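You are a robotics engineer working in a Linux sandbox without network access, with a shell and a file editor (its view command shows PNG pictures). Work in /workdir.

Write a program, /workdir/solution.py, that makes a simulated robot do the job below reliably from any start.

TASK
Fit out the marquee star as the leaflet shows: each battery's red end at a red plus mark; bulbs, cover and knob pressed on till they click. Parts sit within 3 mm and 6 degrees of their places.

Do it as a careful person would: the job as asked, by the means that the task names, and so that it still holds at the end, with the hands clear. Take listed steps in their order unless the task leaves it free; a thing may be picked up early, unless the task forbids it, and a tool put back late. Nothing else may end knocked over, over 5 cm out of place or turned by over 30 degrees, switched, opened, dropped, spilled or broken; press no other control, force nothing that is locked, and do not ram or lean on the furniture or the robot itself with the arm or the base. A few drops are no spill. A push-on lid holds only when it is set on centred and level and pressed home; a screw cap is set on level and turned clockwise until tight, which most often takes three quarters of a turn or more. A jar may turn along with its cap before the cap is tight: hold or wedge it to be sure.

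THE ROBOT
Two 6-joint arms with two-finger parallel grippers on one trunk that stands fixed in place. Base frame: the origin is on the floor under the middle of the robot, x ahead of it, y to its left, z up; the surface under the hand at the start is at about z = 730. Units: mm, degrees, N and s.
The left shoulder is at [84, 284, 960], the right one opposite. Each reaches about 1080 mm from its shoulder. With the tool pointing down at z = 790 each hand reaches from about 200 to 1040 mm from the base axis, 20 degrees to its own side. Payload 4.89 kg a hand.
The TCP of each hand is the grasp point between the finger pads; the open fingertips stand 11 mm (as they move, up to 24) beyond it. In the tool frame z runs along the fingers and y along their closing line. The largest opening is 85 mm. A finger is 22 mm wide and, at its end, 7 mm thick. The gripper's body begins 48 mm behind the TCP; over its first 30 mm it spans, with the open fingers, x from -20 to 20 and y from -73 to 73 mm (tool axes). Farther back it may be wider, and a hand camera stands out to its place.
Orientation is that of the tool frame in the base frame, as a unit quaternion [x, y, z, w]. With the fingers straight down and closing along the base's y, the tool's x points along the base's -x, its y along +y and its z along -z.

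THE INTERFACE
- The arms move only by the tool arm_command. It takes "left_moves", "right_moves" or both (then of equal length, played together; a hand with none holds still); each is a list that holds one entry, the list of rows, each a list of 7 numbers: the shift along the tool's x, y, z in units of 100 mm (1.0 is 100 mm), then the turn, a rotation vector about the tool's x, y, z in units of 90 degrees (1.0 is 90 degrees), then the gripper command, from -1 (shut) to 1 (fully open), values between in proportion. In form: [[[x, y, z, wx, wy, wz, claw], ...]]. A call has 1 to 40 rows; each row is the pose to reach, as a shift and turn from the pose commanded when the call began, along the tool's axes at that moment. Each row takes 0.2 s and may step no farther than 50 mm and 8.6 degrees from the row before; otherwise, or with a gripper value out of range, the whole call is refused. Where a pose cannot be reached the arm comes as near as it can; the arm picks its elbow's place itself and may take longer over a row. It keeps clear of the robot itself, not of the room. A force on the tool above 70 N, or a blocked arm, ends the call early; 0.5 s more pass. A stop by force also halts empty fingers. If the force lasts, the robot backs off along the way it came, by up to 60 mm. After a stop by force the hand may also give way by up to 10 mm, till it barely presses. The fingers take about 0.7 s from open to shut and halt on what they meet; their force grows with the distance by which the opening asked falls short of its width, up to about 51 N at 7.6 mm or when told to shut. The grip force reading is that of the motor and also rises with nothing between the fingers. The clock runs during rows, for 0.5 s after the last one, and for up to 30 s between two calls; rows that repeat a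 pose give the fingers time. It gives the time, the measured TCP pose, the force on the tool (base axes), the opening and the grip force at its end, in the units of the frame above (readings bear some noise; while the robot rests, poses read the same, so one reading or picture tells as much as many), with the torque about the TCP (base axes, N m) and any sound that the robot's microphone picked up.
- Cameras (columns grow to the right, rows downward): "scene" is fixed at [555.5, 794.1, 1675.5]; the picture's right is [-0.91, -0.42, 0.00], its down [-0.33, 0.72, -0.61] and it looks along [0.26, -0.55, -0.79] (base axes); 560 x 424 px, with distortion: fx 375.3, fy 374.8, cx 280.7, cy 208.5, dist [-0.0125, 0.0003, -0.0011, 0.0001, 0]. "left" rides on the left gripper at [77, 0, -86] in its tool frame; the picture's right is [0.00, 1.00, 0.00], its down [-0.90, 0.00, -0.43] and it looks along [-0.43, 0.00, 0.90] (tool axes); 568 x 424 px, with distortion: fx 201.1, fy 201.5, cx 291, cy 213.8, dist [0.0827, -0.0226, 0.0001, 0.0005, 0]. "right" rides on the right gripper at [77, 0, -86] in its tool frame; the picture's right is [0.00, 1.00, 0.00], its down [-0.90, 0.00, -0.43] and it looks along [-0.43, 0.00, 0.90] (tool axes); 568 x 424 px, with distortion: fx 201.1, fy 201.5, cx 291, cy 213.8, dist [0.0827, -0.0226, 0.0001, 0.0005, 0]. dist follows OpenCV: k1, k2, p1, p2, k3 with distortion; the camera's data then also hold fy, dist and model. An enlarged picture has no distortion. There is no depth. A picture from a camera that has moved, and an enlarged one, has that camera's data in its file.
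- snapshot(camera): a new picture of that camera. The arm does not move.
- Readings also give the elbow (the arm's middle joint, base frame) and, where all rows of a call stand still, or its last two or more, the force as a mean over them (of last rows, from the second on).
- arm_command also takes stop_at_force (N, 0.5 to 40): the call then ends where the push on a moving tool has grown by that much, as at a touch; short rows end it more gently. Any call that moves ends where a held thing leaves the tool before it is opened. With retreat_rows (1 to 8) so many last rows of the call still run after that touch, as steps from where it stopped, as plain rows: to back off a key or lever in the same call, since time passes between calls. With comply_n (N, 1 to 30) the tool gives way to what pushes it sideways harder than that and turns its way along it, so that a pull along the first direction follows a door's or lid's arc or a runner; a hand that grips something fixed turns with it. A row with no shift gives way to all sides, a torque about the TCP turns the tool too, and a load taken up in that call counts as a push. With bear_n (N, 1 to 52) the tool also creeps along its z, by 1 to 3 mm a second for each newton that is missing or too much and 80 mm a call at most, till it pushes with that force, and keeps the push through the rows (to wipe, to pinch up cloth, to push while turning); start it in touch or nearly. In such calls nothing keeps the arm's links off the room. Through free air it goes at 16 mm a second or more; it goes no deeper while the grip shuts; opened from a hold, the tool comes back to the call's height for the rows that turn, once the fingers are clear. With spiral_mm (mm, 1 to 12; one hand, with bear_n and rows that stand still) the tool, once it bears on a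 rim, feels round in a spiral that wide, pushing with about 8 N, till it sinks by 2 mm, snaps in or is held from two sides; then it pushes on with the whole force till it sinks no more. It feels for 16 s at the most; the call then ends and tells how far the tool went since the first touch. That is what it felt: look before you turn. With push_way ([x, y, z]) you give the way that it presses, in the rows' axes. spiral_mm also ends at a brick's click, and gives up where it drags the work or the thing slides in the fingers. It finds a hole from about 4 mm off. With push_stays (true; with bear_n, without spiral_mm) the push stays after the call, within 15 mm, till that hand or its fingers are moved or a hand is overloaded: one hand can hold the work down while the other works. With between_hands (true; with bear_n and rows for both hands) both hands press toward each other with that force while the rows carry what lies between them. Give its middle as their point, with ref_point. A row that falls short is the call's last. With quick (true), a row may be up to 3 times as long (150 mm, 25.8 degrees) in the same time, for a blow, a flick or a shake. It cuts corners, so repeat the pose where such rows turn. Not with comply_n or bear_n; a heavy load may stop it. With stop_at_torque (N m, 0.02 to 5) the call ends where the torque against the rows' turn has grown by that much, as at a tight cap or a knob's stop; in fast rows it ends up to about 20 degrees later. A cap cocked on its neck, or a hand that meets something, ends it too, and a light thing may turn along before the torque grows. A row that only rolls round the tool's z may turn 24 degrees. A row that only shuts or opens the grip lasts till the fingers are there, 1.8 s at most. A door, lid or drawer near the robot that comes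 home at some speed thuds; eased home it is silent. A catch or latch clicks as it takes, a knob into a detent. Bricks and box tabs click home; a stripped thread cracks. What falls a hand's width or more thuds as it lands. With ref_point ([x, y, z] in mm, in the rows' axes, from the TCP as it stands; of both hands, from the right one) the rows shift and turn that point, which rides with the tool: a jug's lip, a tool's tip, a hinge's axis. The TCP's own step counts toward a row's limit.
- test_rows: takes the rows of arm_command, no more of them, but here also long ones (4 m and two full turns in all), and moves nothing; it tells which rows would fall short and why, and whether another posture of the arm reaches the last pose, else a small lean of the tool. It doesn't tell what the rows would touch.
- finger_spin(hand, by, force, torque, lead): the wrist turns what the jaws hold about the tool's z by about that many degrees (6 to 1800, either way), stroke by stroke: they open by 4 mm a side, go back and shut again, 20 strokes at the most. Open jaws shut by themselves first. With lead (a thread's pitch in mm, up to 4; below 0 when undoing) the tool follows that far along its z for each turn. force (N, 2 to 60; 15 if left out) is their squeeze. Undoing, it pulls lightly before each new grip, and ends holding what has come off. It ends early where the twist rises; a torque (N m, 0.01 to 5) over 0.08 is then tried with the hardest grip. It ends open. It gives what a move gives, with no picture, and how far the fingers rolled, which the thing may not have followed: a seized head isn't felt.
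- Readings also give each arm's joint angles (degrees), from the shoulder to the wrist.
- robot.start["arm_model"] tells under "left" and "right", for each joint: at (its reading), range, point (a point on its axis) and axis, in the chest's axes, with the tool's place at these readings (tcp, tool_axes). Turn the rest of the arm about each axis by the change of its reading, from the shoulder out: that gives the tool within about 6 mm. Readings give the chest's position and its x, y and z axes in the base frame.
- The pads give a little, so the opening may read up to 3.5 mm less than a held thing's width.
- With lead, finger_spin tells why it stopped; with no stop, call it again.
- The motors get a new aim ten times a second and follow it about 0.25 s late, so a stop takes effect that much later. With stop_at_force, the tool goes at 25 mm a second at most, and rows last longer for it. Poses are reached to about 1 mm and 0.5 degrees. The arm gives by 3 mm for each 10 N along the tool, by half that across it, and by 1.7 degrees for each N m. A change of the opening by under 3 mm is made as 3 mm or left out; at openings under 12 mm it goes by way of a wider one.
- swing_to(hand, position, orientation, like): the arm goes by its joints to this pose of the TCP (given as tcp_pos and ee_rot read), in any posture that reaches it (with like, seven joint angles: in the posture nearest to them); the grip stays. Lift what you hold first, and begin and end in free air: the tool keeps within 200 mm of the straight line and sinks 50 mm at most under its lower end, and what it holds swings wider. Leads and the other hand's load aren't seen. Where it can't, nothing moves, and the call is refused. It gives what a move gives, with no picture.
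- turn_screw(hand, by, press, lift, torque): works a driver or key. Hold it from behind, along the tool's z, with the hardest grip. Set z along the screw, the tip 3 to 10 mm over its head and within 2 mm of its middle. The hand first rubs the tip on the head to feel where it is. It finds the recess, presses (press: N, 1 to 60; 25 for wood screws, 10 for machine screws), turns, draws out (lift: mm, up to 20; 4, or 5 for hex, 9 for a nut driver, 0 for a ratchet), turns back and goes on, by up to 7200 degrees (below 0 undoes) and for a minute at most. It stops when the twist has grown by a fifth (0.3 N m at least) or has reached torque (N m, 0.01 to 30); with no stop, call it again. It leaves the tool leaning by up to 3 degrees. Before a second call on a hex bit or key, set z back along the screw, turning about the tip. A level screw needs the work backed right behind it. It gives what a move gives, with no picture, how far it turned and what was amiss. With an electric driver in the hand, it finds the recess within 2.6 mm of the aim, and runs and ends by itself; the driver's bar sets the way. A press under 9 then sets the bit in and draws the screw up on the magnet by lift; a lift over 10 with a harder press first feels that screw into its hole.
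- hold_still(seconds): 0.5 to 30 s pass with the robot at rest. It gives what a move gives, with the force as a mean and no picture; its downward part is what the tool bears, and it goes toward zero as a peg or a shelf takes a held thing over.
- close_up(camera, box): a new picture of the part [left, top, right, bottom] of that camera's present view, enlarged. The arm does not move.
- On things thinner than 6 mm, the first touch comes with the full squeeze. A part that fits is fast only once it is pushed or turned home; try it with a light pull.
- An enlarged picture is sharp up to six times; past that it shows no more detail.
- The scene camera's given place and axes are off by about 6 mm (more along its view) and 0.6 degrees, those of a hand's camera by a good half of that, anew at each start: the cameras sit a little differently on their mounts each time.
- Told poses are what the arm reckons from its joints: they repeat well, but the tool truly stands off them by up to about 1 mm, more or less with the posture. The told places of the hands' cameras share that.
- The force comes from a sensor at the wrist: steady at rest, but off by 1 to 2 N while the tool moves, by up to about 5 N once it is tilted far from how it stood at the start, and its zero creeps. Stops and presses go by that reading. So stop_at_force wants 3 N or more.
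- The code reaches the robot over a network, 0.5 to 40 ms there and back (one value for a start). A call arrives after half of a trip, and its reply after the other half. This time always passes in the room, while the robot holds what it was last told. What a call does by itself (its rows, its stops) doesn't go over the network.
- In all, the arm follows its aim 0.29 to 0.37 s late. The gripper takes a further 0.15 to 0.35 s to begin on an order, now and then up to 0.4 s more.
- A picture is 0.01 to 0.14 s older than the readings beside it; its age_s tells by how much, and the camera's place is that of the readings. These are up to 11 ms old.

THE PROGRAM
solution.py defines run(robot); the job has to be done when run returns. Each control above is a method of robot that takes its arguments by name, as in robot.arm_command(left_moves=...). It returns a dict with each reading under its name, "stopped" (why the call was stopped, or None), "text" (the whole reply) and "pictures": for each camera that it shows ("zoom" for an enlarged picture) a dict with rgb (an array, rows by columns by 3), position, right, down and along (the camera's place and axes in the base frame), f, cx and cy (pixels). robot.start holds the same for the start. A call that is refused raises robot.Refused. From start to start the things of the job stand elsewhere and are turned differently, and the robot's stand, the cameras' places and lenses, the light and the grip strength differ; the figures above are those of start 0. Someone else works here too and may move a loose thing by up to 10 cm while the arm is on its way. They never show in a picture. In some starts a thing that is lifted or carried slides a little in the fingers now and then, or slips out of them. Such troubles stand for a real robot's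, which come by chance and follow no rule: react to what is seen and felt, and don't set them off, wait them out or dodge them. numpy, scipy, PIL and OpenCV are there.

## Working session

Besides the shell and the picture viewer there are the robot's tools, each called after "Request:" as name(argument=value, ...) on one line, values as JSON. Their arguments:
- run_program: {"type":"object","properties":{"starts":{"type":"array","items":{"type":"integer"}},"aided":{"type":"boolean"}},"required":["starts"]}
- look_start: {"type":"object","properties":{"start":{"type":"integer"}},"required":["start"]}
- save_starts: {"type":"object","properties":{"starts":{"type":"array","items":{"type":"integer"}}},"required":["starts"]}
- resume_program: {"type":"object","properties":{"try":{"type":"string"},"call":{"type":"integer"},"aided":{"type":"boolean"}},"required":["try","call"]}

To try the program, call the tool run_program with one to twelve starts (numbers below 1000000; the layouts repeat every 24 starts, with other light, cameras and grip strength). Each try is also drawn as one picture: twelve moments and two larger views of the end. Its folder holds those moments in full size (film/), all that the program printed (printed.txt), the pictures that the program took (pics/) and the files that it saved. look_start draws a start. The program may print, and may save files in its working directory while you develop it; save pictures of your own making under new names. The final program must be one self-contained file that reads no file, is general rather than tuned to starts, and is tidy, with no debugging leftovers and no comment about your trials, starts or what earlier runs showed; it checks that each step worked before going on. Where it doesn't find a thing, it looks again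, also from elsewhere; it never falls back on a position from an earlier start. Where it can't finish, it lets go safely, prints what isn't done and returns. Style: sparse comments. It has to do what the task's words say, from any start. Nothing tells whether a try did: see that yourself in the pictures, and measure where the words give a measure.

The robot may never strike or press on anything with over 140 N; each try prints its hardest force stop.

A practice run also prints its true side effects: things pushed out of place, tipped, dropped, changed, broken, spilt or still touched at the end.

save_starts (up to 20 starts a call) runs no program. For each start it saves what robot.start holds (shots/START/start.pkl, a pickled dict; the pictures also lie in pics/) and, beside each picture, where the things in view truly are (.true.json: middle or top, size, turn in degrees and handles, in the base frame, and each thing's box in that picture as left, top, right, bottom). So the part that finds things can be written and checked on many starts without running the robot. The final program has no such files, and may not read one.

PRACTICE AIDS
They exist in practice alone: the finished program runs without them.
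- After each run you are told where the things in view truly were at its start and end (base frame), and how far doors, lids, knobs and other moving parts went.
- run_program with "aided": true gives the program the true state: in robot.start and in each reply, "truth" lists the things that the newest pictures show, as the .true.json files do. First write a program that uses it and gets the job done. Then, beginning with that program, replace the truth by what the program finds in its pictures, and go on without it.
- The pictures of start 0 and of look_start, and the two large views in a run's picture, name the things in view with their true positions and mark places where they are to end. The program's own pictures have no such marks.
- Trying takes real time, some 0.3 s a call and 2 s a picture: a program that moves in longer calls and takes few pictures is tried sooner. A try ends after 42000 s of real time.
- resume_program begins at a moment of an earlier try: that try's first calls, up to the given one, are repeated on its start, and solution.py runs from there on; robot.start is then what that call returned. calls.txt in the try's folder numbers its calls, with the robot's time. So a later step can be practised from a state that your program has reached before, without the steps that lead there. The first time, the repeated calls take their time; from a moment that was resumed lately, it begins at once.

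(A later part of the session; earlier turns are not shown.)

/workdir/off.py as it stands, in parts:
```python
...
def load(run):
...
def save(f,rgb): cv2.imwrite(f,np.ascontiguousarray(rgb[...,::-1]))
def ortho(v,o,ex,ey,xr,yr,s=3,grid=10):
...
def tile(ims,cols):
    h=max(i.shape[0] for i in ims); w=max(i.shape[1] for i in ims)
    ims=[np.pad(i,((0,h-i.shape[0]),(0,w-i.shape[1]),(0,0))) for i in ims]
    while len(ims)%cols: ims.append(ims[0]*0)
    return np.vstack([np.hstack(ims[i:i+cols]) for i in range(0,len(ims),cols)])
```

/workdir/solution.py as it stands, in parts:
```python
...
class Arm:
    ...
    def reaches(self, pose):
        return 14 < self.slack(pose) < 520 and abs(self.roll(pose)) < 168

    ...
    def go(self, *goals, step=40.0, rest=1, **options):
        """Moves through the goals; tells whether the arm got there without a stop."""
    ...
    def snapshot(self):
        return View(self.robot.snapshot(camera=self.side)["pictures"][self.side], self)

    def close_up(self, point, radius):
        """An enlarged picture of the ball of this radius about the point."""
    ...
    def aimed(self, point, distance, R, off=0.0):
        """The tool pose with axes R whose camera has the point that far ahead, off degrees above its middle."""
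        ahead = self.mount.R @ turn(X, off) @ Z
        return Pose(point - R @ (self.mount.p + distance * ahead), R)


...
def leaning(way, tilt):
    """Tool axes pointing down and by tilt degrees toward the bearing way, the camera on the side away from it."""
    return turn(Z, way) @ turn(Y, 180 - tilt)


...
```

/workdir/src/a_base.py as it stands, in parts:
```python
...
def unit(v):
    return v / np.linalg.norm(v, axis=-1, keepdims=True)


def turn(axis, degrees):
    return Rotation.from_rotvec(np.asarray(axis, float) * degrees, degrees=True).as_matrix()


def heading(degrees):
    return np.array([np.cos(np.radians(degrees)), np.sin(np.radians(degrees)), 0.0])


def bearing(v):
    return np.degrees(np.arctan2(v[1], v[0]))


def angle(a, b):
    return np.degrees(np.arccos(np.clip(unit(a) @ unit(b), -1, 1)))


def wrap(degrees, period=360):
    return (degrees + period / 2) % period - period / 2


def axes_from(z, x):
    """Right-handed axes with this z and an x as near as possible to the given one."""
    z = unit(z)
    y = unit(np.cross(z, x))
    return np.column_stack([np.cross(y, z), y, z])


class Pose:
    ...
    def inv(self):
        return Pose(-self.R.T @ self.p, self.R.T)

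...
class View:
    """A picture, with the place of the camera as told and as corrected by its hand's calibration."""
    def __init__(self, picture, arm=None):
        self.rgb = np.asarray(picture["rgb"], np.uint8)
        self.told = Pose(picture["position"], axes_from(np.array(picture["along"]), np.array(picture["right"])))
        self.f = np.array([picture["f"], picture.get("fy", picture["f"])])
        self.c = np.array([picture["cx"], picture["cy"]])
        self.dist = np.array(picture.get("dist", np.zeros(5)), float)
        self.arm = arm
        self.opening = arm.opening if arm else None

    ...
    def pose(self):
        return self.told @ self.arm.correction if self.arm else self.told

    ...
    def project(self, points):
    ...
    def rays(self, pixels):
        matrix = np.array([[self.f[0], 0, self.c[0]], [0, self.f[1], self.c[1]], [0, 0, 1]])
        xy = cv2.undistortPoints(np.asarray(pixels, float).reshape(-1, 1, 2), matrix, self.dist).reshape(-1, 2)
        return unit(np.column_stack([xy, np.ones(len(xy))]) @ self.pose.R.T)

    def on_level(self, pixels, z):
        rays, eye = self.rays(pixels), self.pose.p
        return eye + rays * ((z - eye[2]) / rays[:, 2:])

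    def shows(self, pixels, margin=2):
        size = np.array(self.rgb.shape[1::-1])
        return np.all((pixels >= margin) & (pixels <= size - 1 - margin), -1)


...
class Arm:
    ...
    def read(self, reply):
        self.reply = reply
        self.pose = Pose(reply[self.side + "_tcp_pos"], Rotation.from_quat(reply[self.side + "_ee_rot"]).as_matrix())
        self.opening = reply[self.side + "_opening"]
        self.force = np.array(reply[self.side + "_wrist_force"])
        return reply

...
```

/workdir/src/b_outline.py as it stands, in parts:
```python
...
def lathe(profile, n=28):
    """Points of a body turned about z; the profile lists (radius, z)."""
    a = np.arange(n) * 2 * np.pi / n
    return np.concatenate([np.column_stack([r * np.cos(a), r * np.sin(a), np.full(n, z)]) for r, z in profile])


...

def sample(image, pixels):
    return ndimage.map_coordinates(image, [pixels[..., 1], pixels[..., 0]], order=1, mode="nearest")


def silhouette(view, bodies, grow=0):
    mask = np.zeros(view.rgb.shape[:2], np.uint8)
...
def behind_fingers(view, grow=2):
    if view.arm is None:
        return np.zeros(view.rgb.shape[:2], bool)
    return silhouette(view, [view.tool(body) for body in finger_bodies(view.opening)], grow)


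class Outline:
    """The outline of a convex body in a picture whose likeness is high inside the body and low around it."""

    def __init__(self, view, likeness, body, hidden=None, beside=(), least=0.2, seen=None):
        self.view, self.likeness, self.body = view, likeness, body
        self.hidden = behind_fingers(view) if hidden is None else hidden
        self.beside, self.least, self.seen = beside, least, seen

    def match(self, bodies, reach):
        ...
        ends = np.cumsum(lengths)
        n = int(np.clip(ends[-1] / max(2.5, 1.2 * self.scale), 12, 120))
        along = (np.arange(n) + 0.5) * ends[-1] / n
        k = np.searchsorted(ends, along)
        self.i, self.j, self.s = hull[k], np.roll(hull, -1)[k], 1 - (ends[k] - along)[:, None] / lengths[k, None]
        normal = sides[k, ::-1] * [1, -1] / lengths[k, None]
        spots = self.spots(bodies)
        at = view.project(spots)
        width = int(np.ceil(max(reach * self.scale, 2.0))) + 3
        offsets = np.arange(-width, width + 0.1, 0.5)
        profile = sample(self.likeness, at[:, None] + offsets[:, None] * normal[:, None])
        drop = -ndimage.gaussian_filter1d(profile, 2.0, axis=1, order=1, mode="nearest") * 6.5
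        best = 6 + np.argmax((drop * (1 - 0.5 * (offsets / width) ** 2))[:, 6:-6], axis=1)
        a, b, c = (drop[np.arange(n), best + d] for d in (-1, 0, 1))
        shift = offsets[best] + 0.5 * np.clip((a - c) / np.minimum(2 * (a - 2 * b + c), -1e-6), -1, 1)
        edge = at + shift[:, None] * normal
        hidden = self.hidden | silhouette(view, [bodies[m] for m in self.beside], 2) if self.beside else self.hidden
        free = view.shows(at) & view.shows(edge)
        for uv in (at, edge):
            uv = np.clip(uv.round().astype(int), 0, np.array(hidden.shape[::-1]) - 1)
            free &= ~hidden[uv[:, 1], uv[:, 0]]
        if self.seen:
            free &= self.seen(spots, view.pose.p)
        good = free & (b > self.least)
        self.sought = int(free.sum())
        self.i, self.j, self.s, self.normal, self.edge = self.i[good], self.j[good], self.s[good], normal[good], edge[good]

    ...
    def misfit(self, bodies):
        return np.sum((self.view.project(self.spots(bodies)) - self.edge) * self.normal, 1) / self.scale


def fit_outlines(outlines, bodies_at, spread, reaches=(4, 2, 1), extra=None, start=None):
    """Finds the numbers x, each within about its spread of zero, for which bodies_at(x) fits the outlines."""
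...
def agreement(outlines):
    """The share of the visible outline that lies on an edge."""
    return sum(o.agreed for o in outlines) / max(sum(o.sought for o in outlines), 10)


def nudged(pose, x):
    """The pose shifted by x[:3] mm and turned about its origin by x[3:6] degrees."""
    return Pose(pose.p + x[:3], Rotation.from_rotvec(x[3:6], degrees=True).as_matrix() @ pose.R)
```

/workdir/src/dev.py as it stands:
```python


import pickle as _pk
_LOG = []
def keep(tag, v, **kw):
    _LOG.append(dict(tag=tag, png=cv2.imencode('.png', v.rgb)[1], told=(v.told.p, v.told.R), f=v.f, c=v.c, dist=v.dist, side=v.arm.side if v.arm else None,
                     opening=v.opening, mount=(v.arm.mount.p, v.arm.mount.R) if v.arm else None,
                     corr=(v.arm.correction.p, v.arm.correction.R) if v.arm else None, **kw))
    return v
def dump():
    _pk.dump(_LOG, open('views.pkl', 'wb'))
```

```bash
cd /workdir
cat > tmp/o.py <<'E'
from off import *
ims=[]
for s in (3,8):
    V,A=load(f'007_start{s}')
    for v in [v for v in V if v.tag=='survey'][::2]:
        y0=int(v.told.p[1])//50*50
        ims.append(ortho(v,[0,0,730],Y,X,(y0-420,y0+420),(550,1250),.8,50))
save('tmp/a.png',tile(ims,2))
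E
./py tmp/o.py
```

```text
(no output)
```

View /workdir/tmp/a.png

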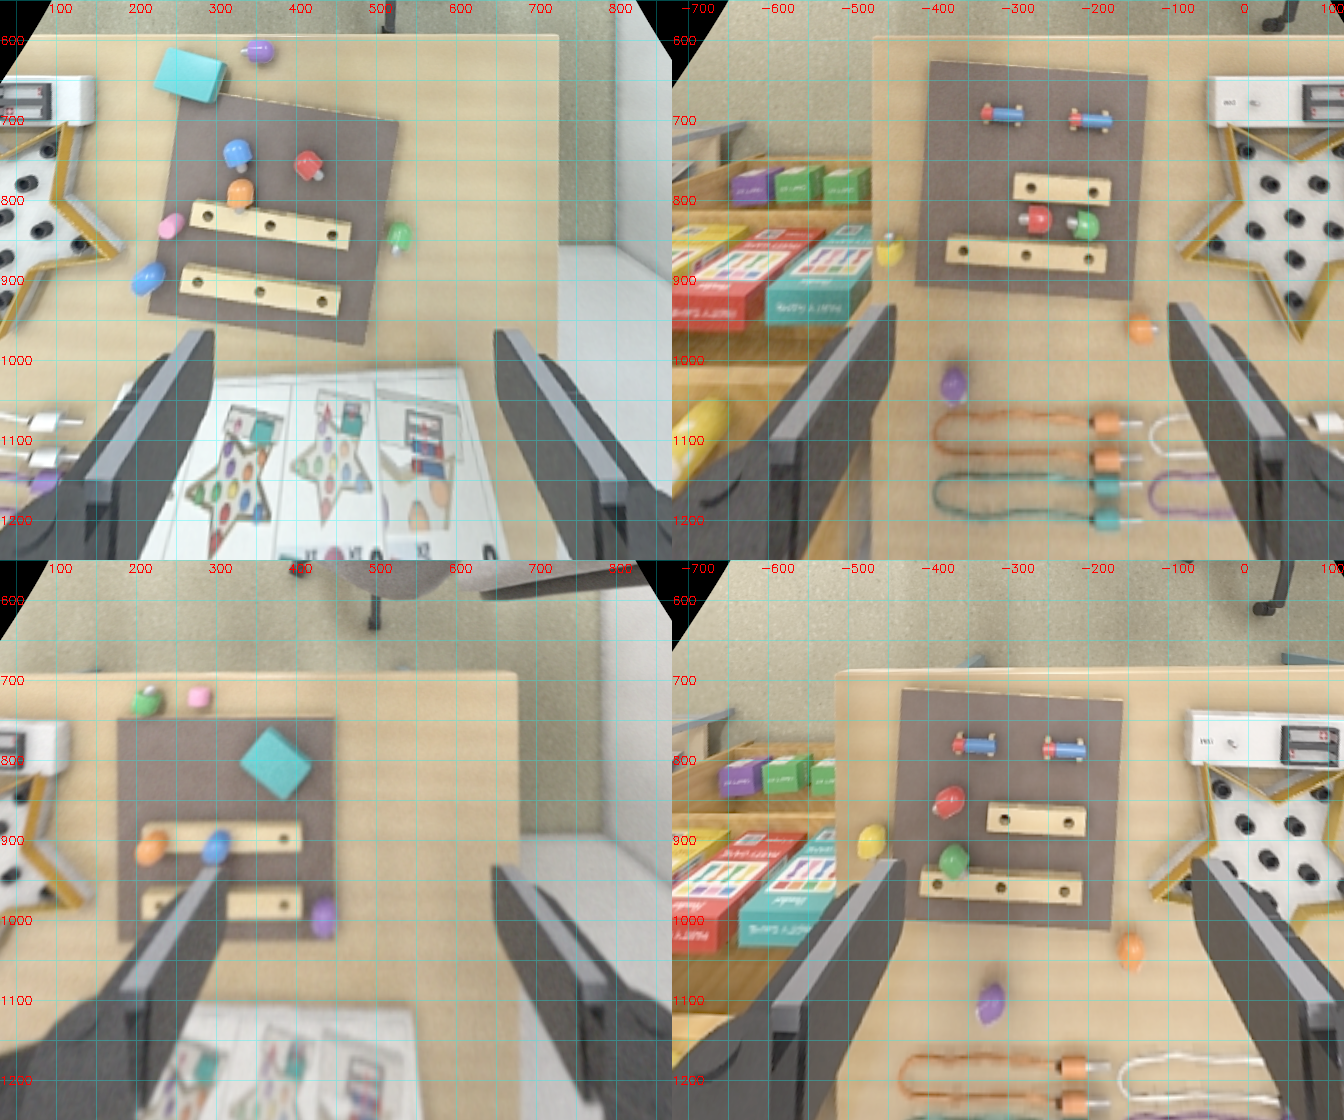

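```bash
cd /workdir; cat > tmp/o.py <<'E'
from off import *
ims=[]
for s in range(6,24):
    d=pickle.load(open(f'shots/{s}/start.pkl','rb'))
    ims.append(cv2.resize(d['pictures']['scene']['rgb'],(280,212),interpolation=cv2.INTER_AREA))
save('tmp/a.png',tile(ims,6))
d=pickle.load(open('shots/0/start.pkl','rb')); v=View(d['pictures']['scene'])
for uv in ((318,100),(325,2),(247,2),(250,82),(150,157),(32,303),(141,366),(216,231),(23,333),(404,123)):
    r=v.rays([uv])[0]; print(uv,'y=-450:',v.pose.p+r*(-450-v.pose.p[1])/r[1],'z=730:',v.on_level([uv],730)[0],'z=930',v.on_level([uv],930)[0])
E
./py tmp/o.py
```

```text
(318, 100) y=-450: [ 961.51 -450.    719.64] z=730: [ 957.11 -436.51  730.  ] z=930 [ 872.16 -176.2   930.  ]
(325, 2) y=-450: [ 969.04 -450.   1106.91] z=730: [ 1243.17 -1274.7    730.  ] z=930 [1097.71 -837.09  930.  ]
(247, 2) y=-450: [1266.64 -450.   1052.34] z=730: [ 1634.49 -1093.55   730.  ] z=930 [1406.25 -694.26  930.  ]
(250, 82) y=-450: [1278.72 -450.    715.39] z=730: [1267.71 -431.06  730.  ] z=930 [1117.06 -171.91  930.  ]
(150, 157) y=-450: [2077.91 -450.    -71.85] z=730: [1379.28  120.91  730.  ] z=930 [1205.03  263.31  930.  ]
(32, 303) y=-450: [ 11389.     -450.   -11549.62] z=730: [1330.02  705.16  730.  ] z=930 [1166.18  723.97  930.  ]
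(141, 366) y=-450: [  6748.94   -450.   -12640.43] z=730: [964.55 711.93 730.  ] z=930 [878.02 729.31 930.  ]
(216, 231) y=-450: [1672.48 -450.   -686.99] z=730: [1002.53  296.19  730.  ] z=930 [907.97 401.52 930.  ]
(23, 333) y=-450: [ 47825.76   -450.   -59377.64] z=730: [1287.55  774.83  730.  ] z=930 [1132.7   778.91  930.  ]
(404, 123) y=-450: [ 603.9  -450.    723.84] z=730: [ 603.59 -441.95  730.  ] z=930 [ 593.42 -180.49  930.  ]
```

View /workdir/tmp/a.png

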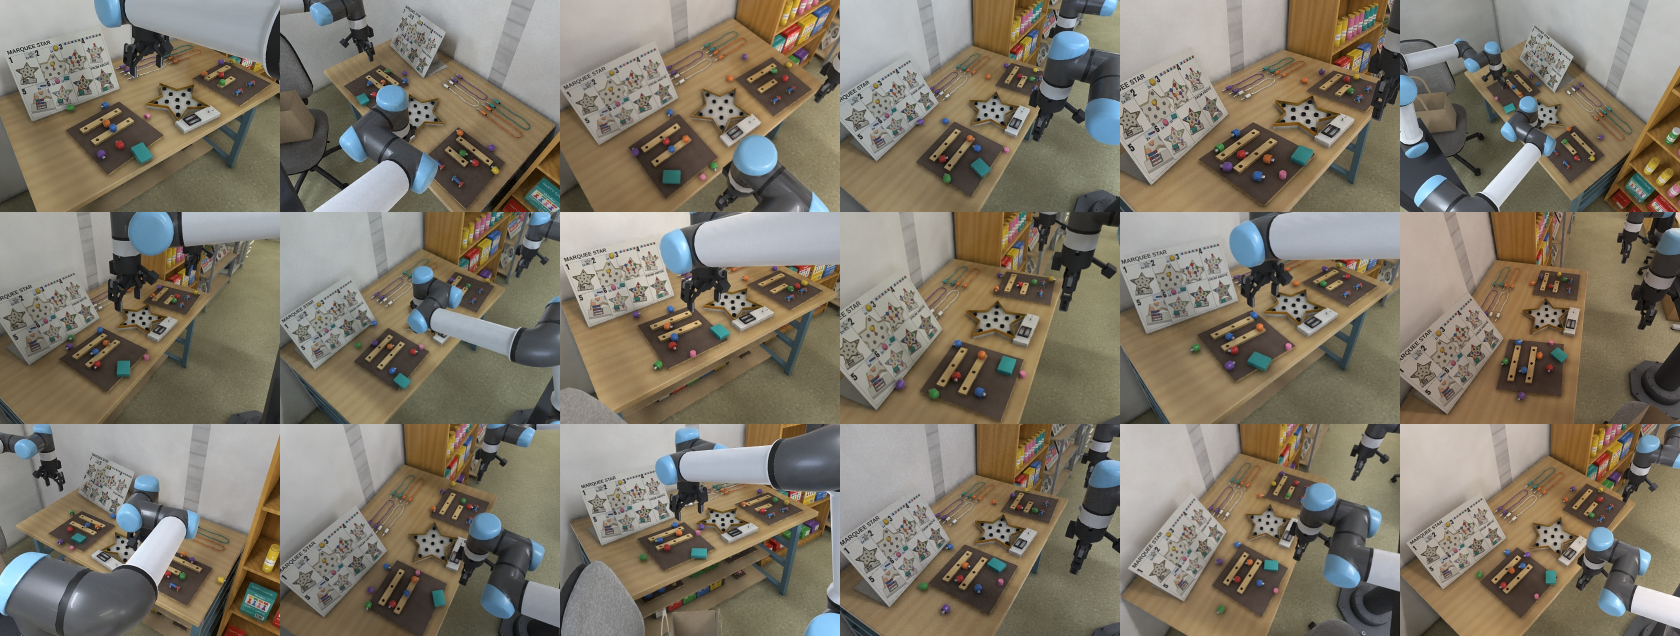

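```bash
cd /workdir
cat > src/c_star.py <<'E'


# ---------------------------------------------------------------- the star
# Its frame stands on the table under the middle socket, with x toward the tip opposite the base.

TABLE = 730.0
SOCKET_TOP, RIM_TOP, BASE_TOP, BAY_TOP = 19.5, 24.5, 20.3, 26.8
SOCKETS = np.array([[0.0, 0, 0]] + [r * heading(72 * k) for r in (50, 100) for k in range(5)])
SOCKET = lathe([(9.4, 10.3), (9.4, SOCKET_TOP)], 24)
BAY_AT, SHAFT_AT = np.array([-140.0, 35, 0]), np.array([-140.0, -55, 0])
BAY = box((-22, 22), (-31, 31), (BASE_TOP, BAY_TOP)) + BAY_AT
BASE = box((-170, -110), (-100, 100), (0, BASE_TOP))


def star_polygon(tip, notch):
    return np.array([(notch if k % 2 else tip) * heading(36 * k) for k in range(10)])


def over_rim(spots, eye, star):
    """Which spots inside the star are not hidden by its rim."""
    spots, eye = star.inv()(spots), star.inv()(eye)
    crossing = spots + (eye - spots) * ((RIM_TOP - spots[:, 2:]) / (eye[2] - spots[:, 2:]))
    inner = star_polygon(137, 66.5)[:, :2].astype(np.float32)
    return np.array([cv2.pointPolygonTest(inner, (float(x), float(y)), False) > 0 for x, y, _ in crossing], bool)


class Plan:
    """A map of the table seen from above: rows run along x, columns along y."""

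    def __init__(self, xs, ys, cell):
        self.cell, self.corner = cell, np.array([xs[0], ys[0]], float)
        x, y = np.meshgrid(np.arange(*xs, cell), np.arange(*ys, cell), indexing="ij")
        self.xy = np.stack([x, y], -1).astype(float)
        self.shape = x.shape

    def index(self, points):
        ij = np.round((np.asarray(points)[..., :2] - self.corner) / self.cell).astype(int)
        return np.clip(ij[..., 0], 0, self.shape[0] - 1), np.clip(ij[..., 1], 0, self.shape[1] - 1)

    def polygon(self, points, convex=True):
        corners = np.round((np.asarray(points)[:, 1::-1] - self.corner[::-1]) / self.cell * 8).astype(np.int32)
        mask = np.zeros(self.shape, np.uint8)
        cv2.fillPoly(mask, [cv2.convexHull(corners) if convex else corners], 1, shift=3)
        return mask > 0

    def seen(self, view, z, image=None):
        """The picture laid on the level z, and where it shows that level."""
        points = np.dstack([self.xy, np.full(self.shape, z)])
        pixels = view.project(points).astype(np.float32)
        u, v = pixels[..., 0], pixels[..., 1]
        valid = view.shows(pixels) & (unit(points - view.pose.p) @ view.pose.z > 0.5)
        valid &= cv2.remap(behind_fingers(view, 5).astype(np.uint8), u, v, cv2.INTER_NEAREST) == 0
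        return cv2.remap(view.rgb if image is None else image, u, v, cv2.INTER_LINEAR), valid


def star_template(yaw):
    plan, pose = Plan((-200, 201), (-200, 201), 4), Pose(R=turn(Z, yaw))
    pale = plan.polygon(pose(star_polygon(125, 62)), False) | plan.polygon(pose(BASE))
    around = ndimage.binary_dilation(pale, iterations=6) & ~ndimage.binary_dilation(pale, iterations=1)
    dark = plan.polygon(pose(BAY))
    for at in SOCKETS:
        dark |= plan.polygon(pose(SOCKET + at))
    pale &= ~dark
    return (pale / pale.sum() - 0.5 * dark / dark.sum() - 0.5 * around / around.sum()).astype(np.float32)


def spot_star(view):
    """The star's rough pose by its pale face and base."""
    plan = Plan((450, 1300), (-550, 750), 4)
    rgb, valid = plan.seen(view, TABLE + 15)
    if valid.sum() < 3000:
        return None
    low = rgb.min(2).astype(np.float32)
    pale = np.where(valid, np.clip(low / np.percentile(low[valid], 97), 0.45, 0.8) - 0.6, -0.05).astype(np.float32) / 0.35
    best = (0.3, None)
    for yaw in range(-180, 180, 4):
        _, score, _, (j, i) = cv2.minMaxLoc(cv2.filter2D(pale, -1, star_template(yaw), borderType=cv2.BORDER_CONSTANT))
        if score > best[0]:
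            best = (score, Pose([*plan.xy[i, j], TABLE], turn(Z, yaw)))
    return best[1]


def darkness(view):
    value = view.rgb.max(2).astype(np.float32)
    return 1 - value / np.percentile(value, 85)
E
cat > tmp/o.py <<'E'
from off import *
import time
for s in (1,3,6,8,12,17):
    V,A=load(f'007_start{s}'); T=V[0].d['truth'][0]
    tp=np.array(T['centre'])+12.5*heading(T['yaw']+90)
    r=[]
    for v in V:
        if v.tag=='surveyz': continue
        t=time.time(); S=spot_star(v)
        r.append('none' if S is None else '%d,%d,%d'%(*(S.p-tp)[:2],wrap(bearing(S.x)-T['yaw']-90)))
    print(s,r,round(time.time()-t,2))
# colours
names='yellow red green purple orange blue red green purple orange blue'.split()
st={}
for s in (1,3,6,8,12,17):
    V,A=load(f'007_start{s}'); TT=V[0].d['truth']; T=TT[0]
    S=Pose(np.array(T['centre'])*[1,1,0]+[0,0,730]+12.5*heading(T['yaw']+90),turn(Z,T['yaw']+90))
    for side in('left','right'):
        vs=[v for v in V if v.tag=='surveyz' and v.arm.side==side]
        def col(v,P,r=3):
            uv=v.project(P)
            if not v.shows(uv,5): return None
            u,w=uv.round().astype(int)
            if behind_fingers(v,5)[w,u]: return None
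            return np.median(v.rgb[w-r:w+r+1,u-r:u+r+1].reshape(-1,3),0)
        w=col(vs[1],S([-140,-20,20])); print(s,side,w,col(vs[1],S([25,18,10])),end=' | ')
        b=[t for t in TT if 'bulb' in t['name']]
        items=[(n,t['centre']) for n,t in zip(names,b)] if len(b)==11 else []
        items+=[(t['name'],t['centre']) for t in TT if 'marquee' not in t['name']]+[('table',S([-190,0,0])),('table',S([-50,120,0])),('table',S([0,-120,0])),('rim',S(star_polygon(140,68.8)[5]+[0,0,24.5])),('mat',np.array(TT[1]['centre'])+[-40,0,-11])]
        for n,P in items:
            for v in vs:
                c=col(v,np.array(P,float),3 if n!='rim' else 0)
                if c is not None: st.setdefault(n,[]).append(c/w*220)
    print()
for n,c in st.items():
    c=np.array(c,np.float32); h=cv2.cvtColor(c[None]/255,cv2.COLOR_RGB2HSV)[0]; h[:,0]=wrap(h[:,0]-180+30)+180-30 if n!='red' else wrap(h[:,0])
    print(n,len(c),np.median(c,0).round(),'H',np.percentile(h[:,0],[3,50,97]).round(),'S',np.percentile(h[:,1],[3,50,97]),'V',np.percentile(h[:,2],[3,50,97]))
E
./py tmp/o.py
```

```text
1 ['12,-5,-1', '-3,6,-1', 'none', '-3,6,-1', '0,2,-1', '0,-1,-1', '0,-5,-1'] 0.39
3 ['-9,0,144', '-1,4,4', 'none', '2,0,0', '2,0,0', '2,-4,0', '2,-4,0'] 0.4
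6 ['-14,-1,-1', '-2,-1,-1', '-2,-1,-1', '-2,-1,-1', '-2,-1,-1', '-2,-1,-1', '1,-1,-1'] 0.39
8 ['6,0,-1', 'none', 'none', '2,7,3', '2,3,-1', '-1,7,-1', '2,3,-1'] 0.41
12 ['1,22,1', '-2,-9,1', '-6,-5,-3', '-2,-9,1', '-2,-5,1', '-6,-5,-3', '-6,-5,-3'] 0.33
17 ['4,1,-1', '72,97,-37', 'none', '-3,-2,-1', '-3,1,-1', '8,5,-1', '4,1,-1'] 0.32
1 left [238. 240. 239.] [216. 216. 211.] | 1 right [254. 255. 252.] [236. 234. 227.] | 
3 left [241. 254. 255.] [223. 234. 233.] | 3 right [222. 216. 208.] [208. 199. 189.] | 
6 left [200. 203. 205.] [185. 185. 185.] | 6 right [217. 213. 209.] [203. 195. 191.] | 
8 left [236. 233. 231.] [212. 208. 201.] | 8 right [243. 237. 230.] [193. 184. 175.] | 
12 left [211. 215. 212.] [185. 185. 179.] | 12 right [227. 222. 217.] [209. 200. 193.] | 
17 left [218. 216. 210.] [185. 180. 171.] | 17 right [253. 245. 237.] [229. 217. 208.] | 
yellow 9 [205. 178.  67.] H [47. 48. 50.] S [0.66 0.68 0.73] V [0.73 0.8  0.91]
red 19 [184.  60.  57.] H [-0.  2.  4.] S [0.36 0.7  0.73] V [0.52 0.72 0.85]
green 21 [ 82. 158.  89.] H [121. 125. 133.] S [0.35 0.47 0.5 ] V [0.47 0.62 0.74]
purple 12 [113.  81. 154.] H [265. 267. 270.] S [0.44 0.47 0.49] V [0.5  0.6  0.69]
orange 22 [213. 121.  69.] H [10. 23. 25.] S [0.22 0.69 0.74] V [0.47 0.83 0.94]
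blue 21 [ 71. 126. 202.] H [215. 216. 217.] S [0.57 0.64 0.67] V [0.55 0.79 0.88]
battery cover 11 [ 72. 166. 170.] H [181. 183. 185.] S [0.54 0.57 0.59] V [0.58 0.67 0.78]
dimmer knob 14 [228. 140. 177.] H [-30. -26. 189.] S [0.29 0.39 0.43] V [0.8  0.89 0.96]
table 49 [177. 149. 112.] H [34. 36. 38.] S [0.32 0.37 0.42] V [0.59 0.69 0.8 ]
rim 13 [161. 138. 131.] H [31. 38. 43.] S [0.03 0.2  0.65] V [0.54 0.63 0.72]
star battery 21 [ 70. 110. 173.] H [212. 216. 218.] S [0.49 0.59 0.61] V [0.41 0.68 0.77]
mat 13 [97. 82. 77.] H [14. 18. 20.] S [0.17 0.2  0.23] V [0.34 0.38 0.41]
```

```bash
cd /workdir
cat >> src/c_star.py <<'E'


def star_bodies(star):
    return [star(SOCKET + at) for at in SOCKETS] + [star(BAY)]


def star_outlines(view, star, filled=(), covered=False):
    """Outlines of the empty sockets and of the open battery bay."""
    dark, hidden, eye = darkness(view), behind_fingers(view, 4), view.pose.p
    outlines = [Outline(view, dark, k, hidden, seen=lambda spots, eye: over_rim(spots, eye, star))
                for k in range(len(SOCKETS)) if k not in filled and view.shows(view.project(star(SOCKETS[k] + 15 * Z)))]
    return outlines + ([] if covered else [Outline(view, dark, len(SOCKETS), hidden)])


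def slid(star, x):
    return Pose(star.p + x[:3], turn(Z, x[3]) @ star.R)


def calibrate(arm, views, star):
    """Fits the mount of the arm's camera and the star's pose to views from all round; gives the star and the agreement."""
    outlines = [o for view in views for o in star_outlines(view, star)]

    def bodies_at(x):
        arm.correction = nudged(Pose(), x[4:])
        return star_bodies(slid(star, x))

    x = fit_outlines(outlines, bodies_at, [20, 20, 3, 5, 4, 4, 4, 0.5, 0.5, 0.5], (9, 6, 3, 1.5, 1))
    return slid(star, x), agreement(outlines)
E
cat > exp3.py <<'E'

def run(robot):
    L, R = Arm(robot, 'left'), Arm(robot, 'right')
    TT = robot.start['truth']
    def look(a, P, way, tilt, off, d, r, tag):
        pose = a.aimed(np.array(P, float), d, leaning(way, tilt), off)
        if not a.reaches(pose): print('no', tag, way, tilt); return
        a.go(pose, rest=2)
        return keep(tag, a.close_up(np.array(P, float), r))
    for a, ways, things in ((L, ((-20, 25, 15), (-100, 15, 20), (80, 5, 25), (-160, -30, 5), (-20, 30, -5)), (('orange', (740, 367, 753)), ('knob', (627, 267, 741)), ('cover', (665, 344, 748)))),
                            (R, ((30, 25, 15), (110, 15, 20), (-60, 5, 25), (170, -30, 5), (30, 30, -5)), (('battery', (699, -145, 750)), ('green', (785, -135, 758))))):
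        a.go(a.aimed(np.array([780, 100, 740.]), 330, leaning(0, 15), 15), rest=2)
        star = spot_star(keep('wide', a.snapshot()))
        views = [look(a, star([-45, 0, 20]), w, t, o, 240, 115, 'cal') for w, t, o in ways]
        star, ag = calibrate(a, [v for v in views if v], star)
        print(a.side, star.p, bearing(star.x), ag, a.correction.p, Rotation.from_matrix(a.correction.R).as_rotvec(degrees=True))
        for n, P in things:
            for w, t, o in ((0, 0, 25), (0, 35, 0), (-90, 30, 5), (90, 30, 5)):
                look(a, P, w, t, o, 175, 40, n)
        a.go(Pose([500, 330 if a is L else -280, 1000], leaning(0, 0)))
    dump()
E
cat src/[a-z]_*.py src/dev.py exp3.py > solution.py
```

```text
(no output)
```

Request:
run_program(starts=[0], aided=true)

```text
start 0: the program ran to its end; ended at 143 s after 75 calls; force stops 0; side effects: none; picture: runs/008_start0/film.png
truly, at the start (base frame, mm): marquee star middle [799.0, 100.0, 747.0], turned -90.0 degrees; star battery middle [699.0, -145.0, 750.0], turned -90.0 degrees; star battery middle [699.0, -250.0, 750.0], turned -90.0 degrees; marquee bulb middle [861.0, -367.0, 744.0], turned -36.0 degrees; marquee bulb middle [831.0, 485.0, 753.0], turned -111.0 degrees; marquee bulb middle [785.0, -135.0, 758.0], turned -90.0 degrees; marquee bulb middle [906.0, 545.0, 753.0], turned -37.0 degrees; marquee bulb middle [865.0, -135.0, 758.0], turned -90.0 degrees; marquee bulb middle [740.0, 413.0, 753.0], turned -111.0 degrees; marquee bulb middle [784.0, -265.0, 753.0], turned 46.0 degrees; marquee bulb middle [741.0, 622.0, 744.0], turned 125.0 degrees; marquee bulb middle [979.0, -325.0, 744.0], turned -6.0 degrees; marquee bulb middle [740.0, 367.0, 753.0],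 turned 149.0 degrees; marquee bulb middle [884.0, 221.0, 744.0], turned 60.0 degrees; battery cover middle [665.0, 344.0, 748.0], turned 25.0 degrees; dimmer knob middle [627.0, 267.0, 741.0], turned 125.0 degrees
truly, at the end (base frame, mm): marquee star middle [799.0, 100.0, 747.0], turned -90.0 degrees; star battery middle [699.0, -145.0, 750.0], turned -90.0 degrees; star battery middle [699.0, -250.0, 750.0], turned -90.0 degrees; marquee bulb middle [861.0, -367.0, 744.0], turned -36.0 degrees; marquee bulb middle [831.0, 485.0, 753.0], turned -111.0 degrees; marquee bulb middle [785.0, -135.0, 758.0], turned -90.0 degrees; marquee bulb middle [906.0, 545.0, 753.0], turned -37.0 degrees; marquee bulb middle [865.0, -135.0, 758.0], turned -90.0 degrees; marquee bulb middle [740.0, 413.0, 753.0], turned -111.0 degrees; marquee bulb middle [784.0, -265.0, 753.0], turned 46.0 degrees; marquee bulb middle [741.0, 622.0, 744.0], turned 125.0 degrees; marquee bulb middle [979.0, -325.0, 744.0], turned -6.0 degrees; marquee bulb middle [740.0, 367.0, 753.0], turned 149.0 degrees; marquee bulb middle [884.0, 221.0, 744.0], turned 60.0 degrees; battery cover middle [665.0, 344.0, 748.0], turned 25.0 degrees; dimmer knob middle [627.0, 267.0, 741.0], turned 125.0 degrees
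left [813.18869633  99.80618377 731.19380118] -0.018102705053719845 0.8153970173317211 [ 1.90667026 -1.13430645 -0.17678108] [-0.17795846 -0.07463429 -0.03770063]
right [811.7658385   99.68775463 730.38370422] -0.06173209778393694 0.8262967430639324 [-2.50742344 -1.65512445 -1.1098477 ] [-0.2437318   0.06508368  0.0627504 ]
```

```bash
cd /workdir; cat > tmp/o.py <<'E'
from off import *
V,A=load('008')
def o(tag,k,P,yaw,r=22,s=8):
    v=[v for v in V if v.tag==tag][k]; e=heading(yaw)
    return ortho(v,P,e,np.cross(e,Z)*1,(-r,r),(-22,22),s,5)
def side(tag,k,P,r=22,s=8):
    v=[v for v in V if v.tag==tag][k]; P=np.array(P,float); d=unit(P-v.pose.p); e=unit(np.cross(d,Z))
    return ortho(v,P,e,np.cross(d,e),(-r,r),(-22,22),s,5)
print([(v.tag) for v in V])
a=np.hstack([o('orange',0,[741.5,367,753.5],59),o('knob',0,[628.5,267,742],35),side('knob',2,[628,267,742]),side('green',1,[785,-135,762])])
b=np.hstack([o('battery',0,[699,-145,750],90,30),side('battery',1,[699,-145,750],30),side('orange',2,[741.5,367,753.5],28)])
save('tmp/a.png',np.vstack([a,b]))
E
./py tmp/o.py
```

```text
['wide', 'cal', 'cal', 'cal', 'cal', 'cal', 'orange', 'orange', 'orange', 'orange', 'knob', 'knob', 'knob', 'knob', 'cover', 'cover', 'cover', 'cover', 'wide', 'cal', 'cal', 'cal', 'cal', 'cal', 'battery', 'battery', 'battery', 'battery', 'green', 'green', 'green', 'green']
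```

View /workdir/tmp/a.png

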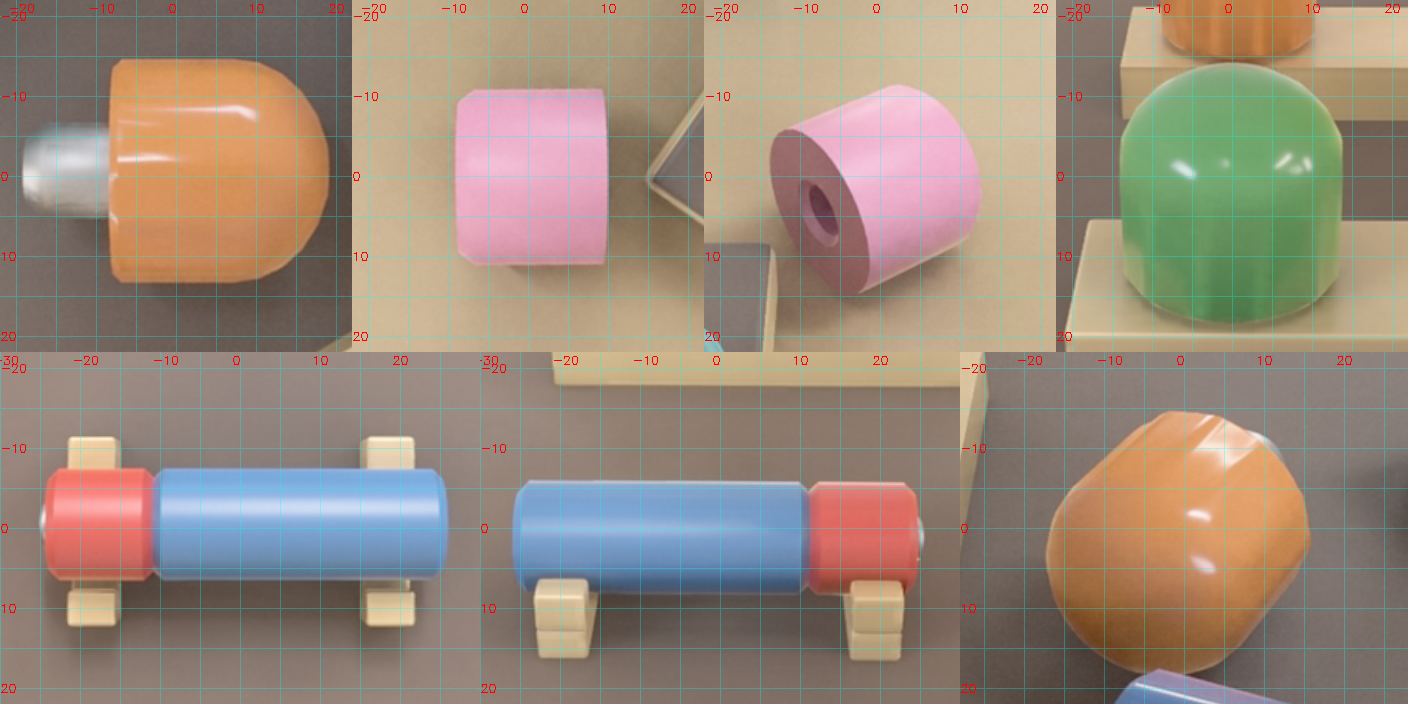

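```bash
cd /workdir; cat > tmp/o.py <<'E'
from off import *
V,A=load('008')
COL=dict(yellow=(205,178,67),red=(184,60,57),green=(82,158,89),purple=(113,81,154),orange=(213,121,69),blue=(71,126,202),teal=(72,166,170),pink=(228,140,177))
def chroma(rgb):
    c=np.asarray(rgb,np.float32); c=c/(c.sum(-1,keepdims=True)+12)
    return (c[...,0]-c[...,1])*.707+1j*(c[...,0]+c[...,1]-2*c[...,2])*.408
W={}
for side in A:
    v=[v for v in V if v.tag=='cal' and v.arm.side==side][0]
    u,w=v.project(np.array([812-140,80,750.])).round().astype(int); W[side]=np.median(v.rgb[w-4:w+5,u-4:u+5].reshape(-1,3),0); W[side]=W[side]/W[side].mean()
print(W)
def like(v,*cs):
    k=chroma(v.rgb/W[v.arm.side]); out=0
    for c in cs:
        q=k/chroma(COL[c]); out=np.maximum(out,np.clip((q.real-2*abs(q.imag))/0.7,0,1))
    return out.astype(np.float32)
def go(tag,cs,P,g0,shape,sp=1):
    vs=[v for v in V if v.tag==tag]; O=[Outline(v,like(v,*cs),0) for v in vs]
    g0=np.array(g0,float)
    f=lambda x:[nudged(P,x[:6])(shape(*(g0+x[6:])))]
    x=fit_outlines(O,f,[10,10,10,10,10,10]+[sp]*len(g0),(4,3,2,1,1))
    Q=nudged(P,x[:6]); print(tag,Q.p,Q.z,g0+x[6:],round(agreement(O),2),[round(np.median(abs(o.misfit(f(x)))),2) for o in O])
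bulb=lambda r0,r,z1,r2,r3,r4,z5:lathe([(r0,0),(r,1),(r,z1),(r2,20.3),(r3,23.6),(r4,26),(.5,z5)])
e=heading(59)
go('orange',['orange'],Pose(np.array([741.5,367,753.5])-8*e,axes_from(e,Z)),[13,13.8,16.5,12.8,10,5.5,27],bulb)
go('green',['green'],Pose([785,-135,750]),[13,13.8,16.5,12.8,10,5.5,27],bulb)
e=-heading(35)
go('knob',['pink'],Pose(np.array([628.5,267,742])-9*e,axes_from(e,Z)),[11,16.3,9.3,18],lambda r,z1,r2,z2:lathe([(r,0),(r,z1),(r2,z2)]))
go('battery',['red','blue'],Pose([699,-145,750],axes_from(-Y,Z)),[7,24.5,1.5],lambda r,l,c:lathe([(r-c,-l),(r,c-l),(r,l-c),(r-c,l)]))
def cover(a,b,h,r):
    ball=lathe([(r*np.cos(t),r*np.sin(t)) for t in np.radians([-75,-35,0,35,75])],12)
    return (box((r-a,a-r),(r-b,b-r),(r,h-r))[:,None]+ball).reshape(-1,3)
go('cover',['teal'],Pose([666,344,740],turn(Z,25)),[34.5,25.5,19,3],cover)
E
./py tmp/o.py
```

```text
{'left': array([1.03, 1.  , 0.97]), 'right': array([1.04, 1.  , 0.96])}
orange [736.97 360.6  752.05] [0.51 0.86 0.01] [13.57 14.24 16.33 12.81 10.18  5.91 27.42] 0.87 [np.float64(0.18), np.float64(0.26), np.float64(0.41), np.float64(0.1)]
green [ 783.26 -134.59  748.96] [ 0.07 -0.02  1.  ] [12.27 13.21 16.54 12.07  9.4   5.29 27.  ] 0.71 [np.float64(0.14), np.float64(0.21), np.float64(0.24), np.float64(0.45)]
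knob [635.91 272.49 740.55] [-0.81 -0.58  0.01] [10.71 16.    9.43 18.08] 0.93 [np.float64(0.06), np.float64(0.23), np.float64(0.16), np.float64(0.11)]
battery [ 698.29 -144.56  749.15] [ 0. -1.  0.] [ 6.88 24.63  1.25] 0.93 [np.float64(0.12), np.float64(0.08), np.float64(0.31), np.float64(0.34)]
cover [666.02 343.96 738.16] [0. 0. 1.] [34.42 25.6  19.89  3.03] 0.79 [np.float64(0.07), np.float64(0.22), np.float64(0.2), np.float64(0.07)]
```

```bash
cd /workdir; cat >> tmp/o.py <<'E'
ims=[]
for tag,k,cs in (('green',3,['green']),('orange',2,['orange']),('battery',2,['red','blue'])):
    v=[v for v in V if v.tag==tag][k]; l=like(v,*cs); m=l>.6
    lab,n=ndimage.label(m); big=np.argmax(np.bincount(lab.ravel())[1:])+1; cy,cx=map(int,ndimage.center_of_mass(lab==big))
    sl=np.s_[max(cy-130,0):cy+130,max(cx-130,0):cx+130]
    ims+=[v.rgb[sl],np.dstack([l[sl]*255]*3).astype(np.uint8)]
    row=v.rgb[cy]; e=np.flatnonzero(np.diff((lab==big)[cy].astype(int)))
    print(tag,row[e[0]-5:e[0]+7].T, row[e[-1]-5:e[-1]+7].T,sep='\n')
save('tmp/a.png',tile(ims,6))
E
./py tmp/o.py | tail -21
```

```text
green
[[ 71  72  71  72  74  76  76  76  76  76  77  77]
 [109 111 111 113 115 117 118 119 119 120 122 123]
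 [ 52  53  53  55  57  59  60  61  61  61  63  64]]
[[ 87  87  86  87  90 103 112  96 103 108 109 109]
 [168 167 165 164 162 161 144 102  92  92  92  92]
 [ 83  82  81  81  81  90  93  74  78  84  84  84]]
orange
[[ 81  81  83  84  83  87  98 117 133 139 142 147]
 [ 70  70  72  72  70  69  68  71  73  72  74  78]
 [ 66  65  67  68  66  62  54  48  41  35  33  35]]
[[140 141 145 151 135  93  76  73  73  72  73  75]
 [ 82  85  89 101  96  67  58  59  60  59  61  62]
 [ 44  48  53  66  68  49  48  53  54  53  54  56]]
battery
[[ 98  97  98  98  92  90 103  94  85  81  80  81]
 [ 84  83  82  84  82  93 122 126 123 122 123 124]
 [ 77  77  77  79  85 113 163 181 183 184 186 186]]
[[ 69  70  71  71  71  71  72  72  71  70  77  91]
 [ 88  89  88  87  85  84  84  83  80  78  81  91]
 [120 118 116 115 112 110 109 106 102  97  98 103]]
```

View /workdir/tmp/a.png

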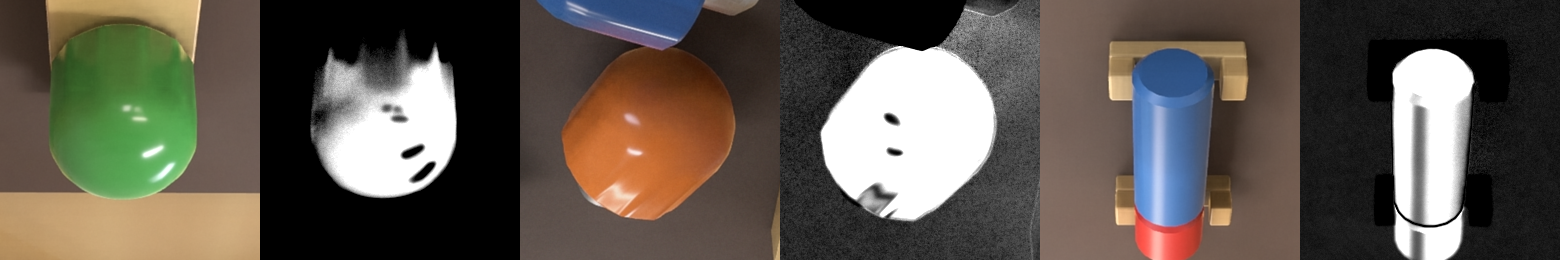

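```bash
cd /workdir; python3 - <<'E'
s=open('src/b_outline.py').read()
old=s[s.index("        width = int(np.ceil(max(reach"):s.index("        edge = at + shift")]
new='''        width = int(np.ceil(max(reach * self.scale, 2.0))) + 4
        offsets = np.arange(-width, width + 0.1, 0.5)
        lines = (at[:, None] + offsets[:, None] * normal[:, None]).astype(np.float32)
        likeness, rgb = (cv2.remap(image, lines, None, cv2.INTER_LINEAR, borderMode=cv2.BORDER_REPLICATE)
                         for image in (self.likeness, view.shades))
        drop = -12 * ndimage.gaussian_filter1d(likeness, 4.5, axis=1, order=1, mode="nearest")
        contrast = 5 * np.linalg.norm(ndimage.gaussian_filter1d(rgb, 1.6, axis=1, order=1, mode="nearest"), axis=2)
        peak = contrast >= ndimage.maximum_filter1d(contrast, 3, axis=1)
        score = np.clip(drop, 0, 0.6) * np.sqrt(np.minimum(contrast, 0.3)) * peak * (1 - 0.6 * (offsets / width) ** 2)
        best, rows = 8 + np.argmax(score[:, 8:-8], axis=1), np.arange(n)
        a, b, c = (contrast[rows, best + d] for d in (-1, 0, 1))
        shift = offsets[best] + 0.5 * np.clip((a - c) / np.minimum(2 * (a - 2 * b + c), -1e-6), -1, 1)
'''
s=s.replace(old,new).replace("good = free & (b > self.least)","good = free & peak[rows, best] & (b > 0.04) & (drop[rows, best] > self.least)").replace("least=0.2","least=0.12")
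s=s.replace('''def sample(image, pixels):
    return ndimage.map_coordinates(image, [pixels[..., 1], pixels[..., 0]], order=1, mode="nearest")


''','')
open('src/b_outline.py','w').write(s)
s=open('src/a_base.py').read()
s=s.replace('''        self.told = Pose(picture["position"]''','''        self.shades = self.rgb.astype(np.float32) / 255
        self.told = Pose(picture["position"]''')
open('src/a_base.py','w').write(s)
s=open('tmp/o.py').read()
s=s[:s.index('ims=[]')]
old=s[s.index("def like("):s.index("def go(")]
new='''kt=chroma((177,149,112)); kb=0.5*kt
print({c:(round(float(np.degrees(np.angle((chroma(k)-kb)/kt)))),round(float(abs(chroma(k)-kb)),3)) for c,k in COL.items()},abs(kt))
def like(v,*cs):
    k=chroma(v.rgb/W[v.arm.side]); out=0
    for c in cs:
        kc=chroma(COL[c]); near=kt*np.clip((kc/kt).real,0,1)
        q=(k-near)/(kc-near)
        out=np.maximum(out,np.clip(q.real-1.5*np.maximum(abs(((k-kb)/(kc-kb)).imag)-0.25,0),-.3,1))
    return out.astype(np.float32)
for side in A:
    star=Pose([812,100,730]); st,ag=calibrate(A[side],[v for v in V if v.tag=='cal' and v.arm.side==side],star)
    print(st.p,bearing(st.x),ag,A[side].correction.p,Rotation.from_matrix(A[side].correction.R).as_rotvec(degrees=True))
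V6,A6=load('006')
for side in A:
    star=Pose([812,100,730]); st,ag=calibrate(A6[side],[v for v in V6 if v.tag in('starz','bayz') and v.arm.side==side],star)
    print(st.p,bearing(st.x),ag,A6[side].correction.p,Rotation.from_matrix(A6[side].correction.R).as_rotvec(degrees=True))
'''
open('tmp/o.py','w').write(s.replace(old,new).replace('[round(np.median(abs(o.misfit(f(x)))),2) for o in O]','np.array([np.median(abs(o.misfit(f(x)))) for o in O])'))
E
./py tmp/o.py
```

```text
{'left': array([1.03, 1.  , 0.97]), 'right': array([1.04, 1.  , 0.96])}
{'yellow': (19, 0.175), 'red': (-39, 0.286), 'green': (107, 0.182), 'purple': (-141, 0.18), 'orange': (-17, 0.199), 'blue': (-179, 0.277), 'teal': (154, 0.232), 'pink': (-86, 0.097)} 0.10240981
[813.17  99.81 731.21] -0.012542564997143313 0.9145367412140575 [ 1.87 -1.15 -0.18] [-0.18 -0.07 -0.03]
[811.76  99.69 730.38] -0.055212401728903404 0.902117459049141 [-2.6  -1.67 -1.09] [-0.24  0.08  0.07]
[813.13  99.83 731.01] 0.23381823170726082 0.9050519527051236 [ 1.64 -1.59 -0.1 ] [-0.27  0.   -0.26]
[811.68  99.52 730.1 ] -0.02042914135205665 0.923281990521327 [-2.51 -1.14 -0.82] [-0.08  0.07  0.02]
orange [736.96 360.61 752.08] [0.51 0.86 0.  ] [13.25 13.93 16.43 12.57  9.82  5.66 27.11] 0.9 [0.1  0.15 0.46 0.12]
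green [ 784.61 -135.02  748.88] [ 0.01 -0.01  1.  ] [12.82 13.71 16.49 12.85  9.93  5.36 27.  ] 0.94 [0.08 0.15 0.2  0.53]
knob [635.9  272.32 740.3 ] [-0.82 -0.58  0.02] [11.05 15.94  9.58 18.06] 0.92 [0.11 0.27 0.15 0.11]
battery [ 698.47 -144.51  748.85] [-0.   -1.   -0.01] [ 6.97 24.67  1.49] 0.92 [0.12 0.11 0.26 0.37]
cover [666.11 343.87 738.1 ] [-0.  0.  1.] [34.55 25.65 20.05  2.94] 0.87 [0.09 0.11 0.1  0.1 ]
```

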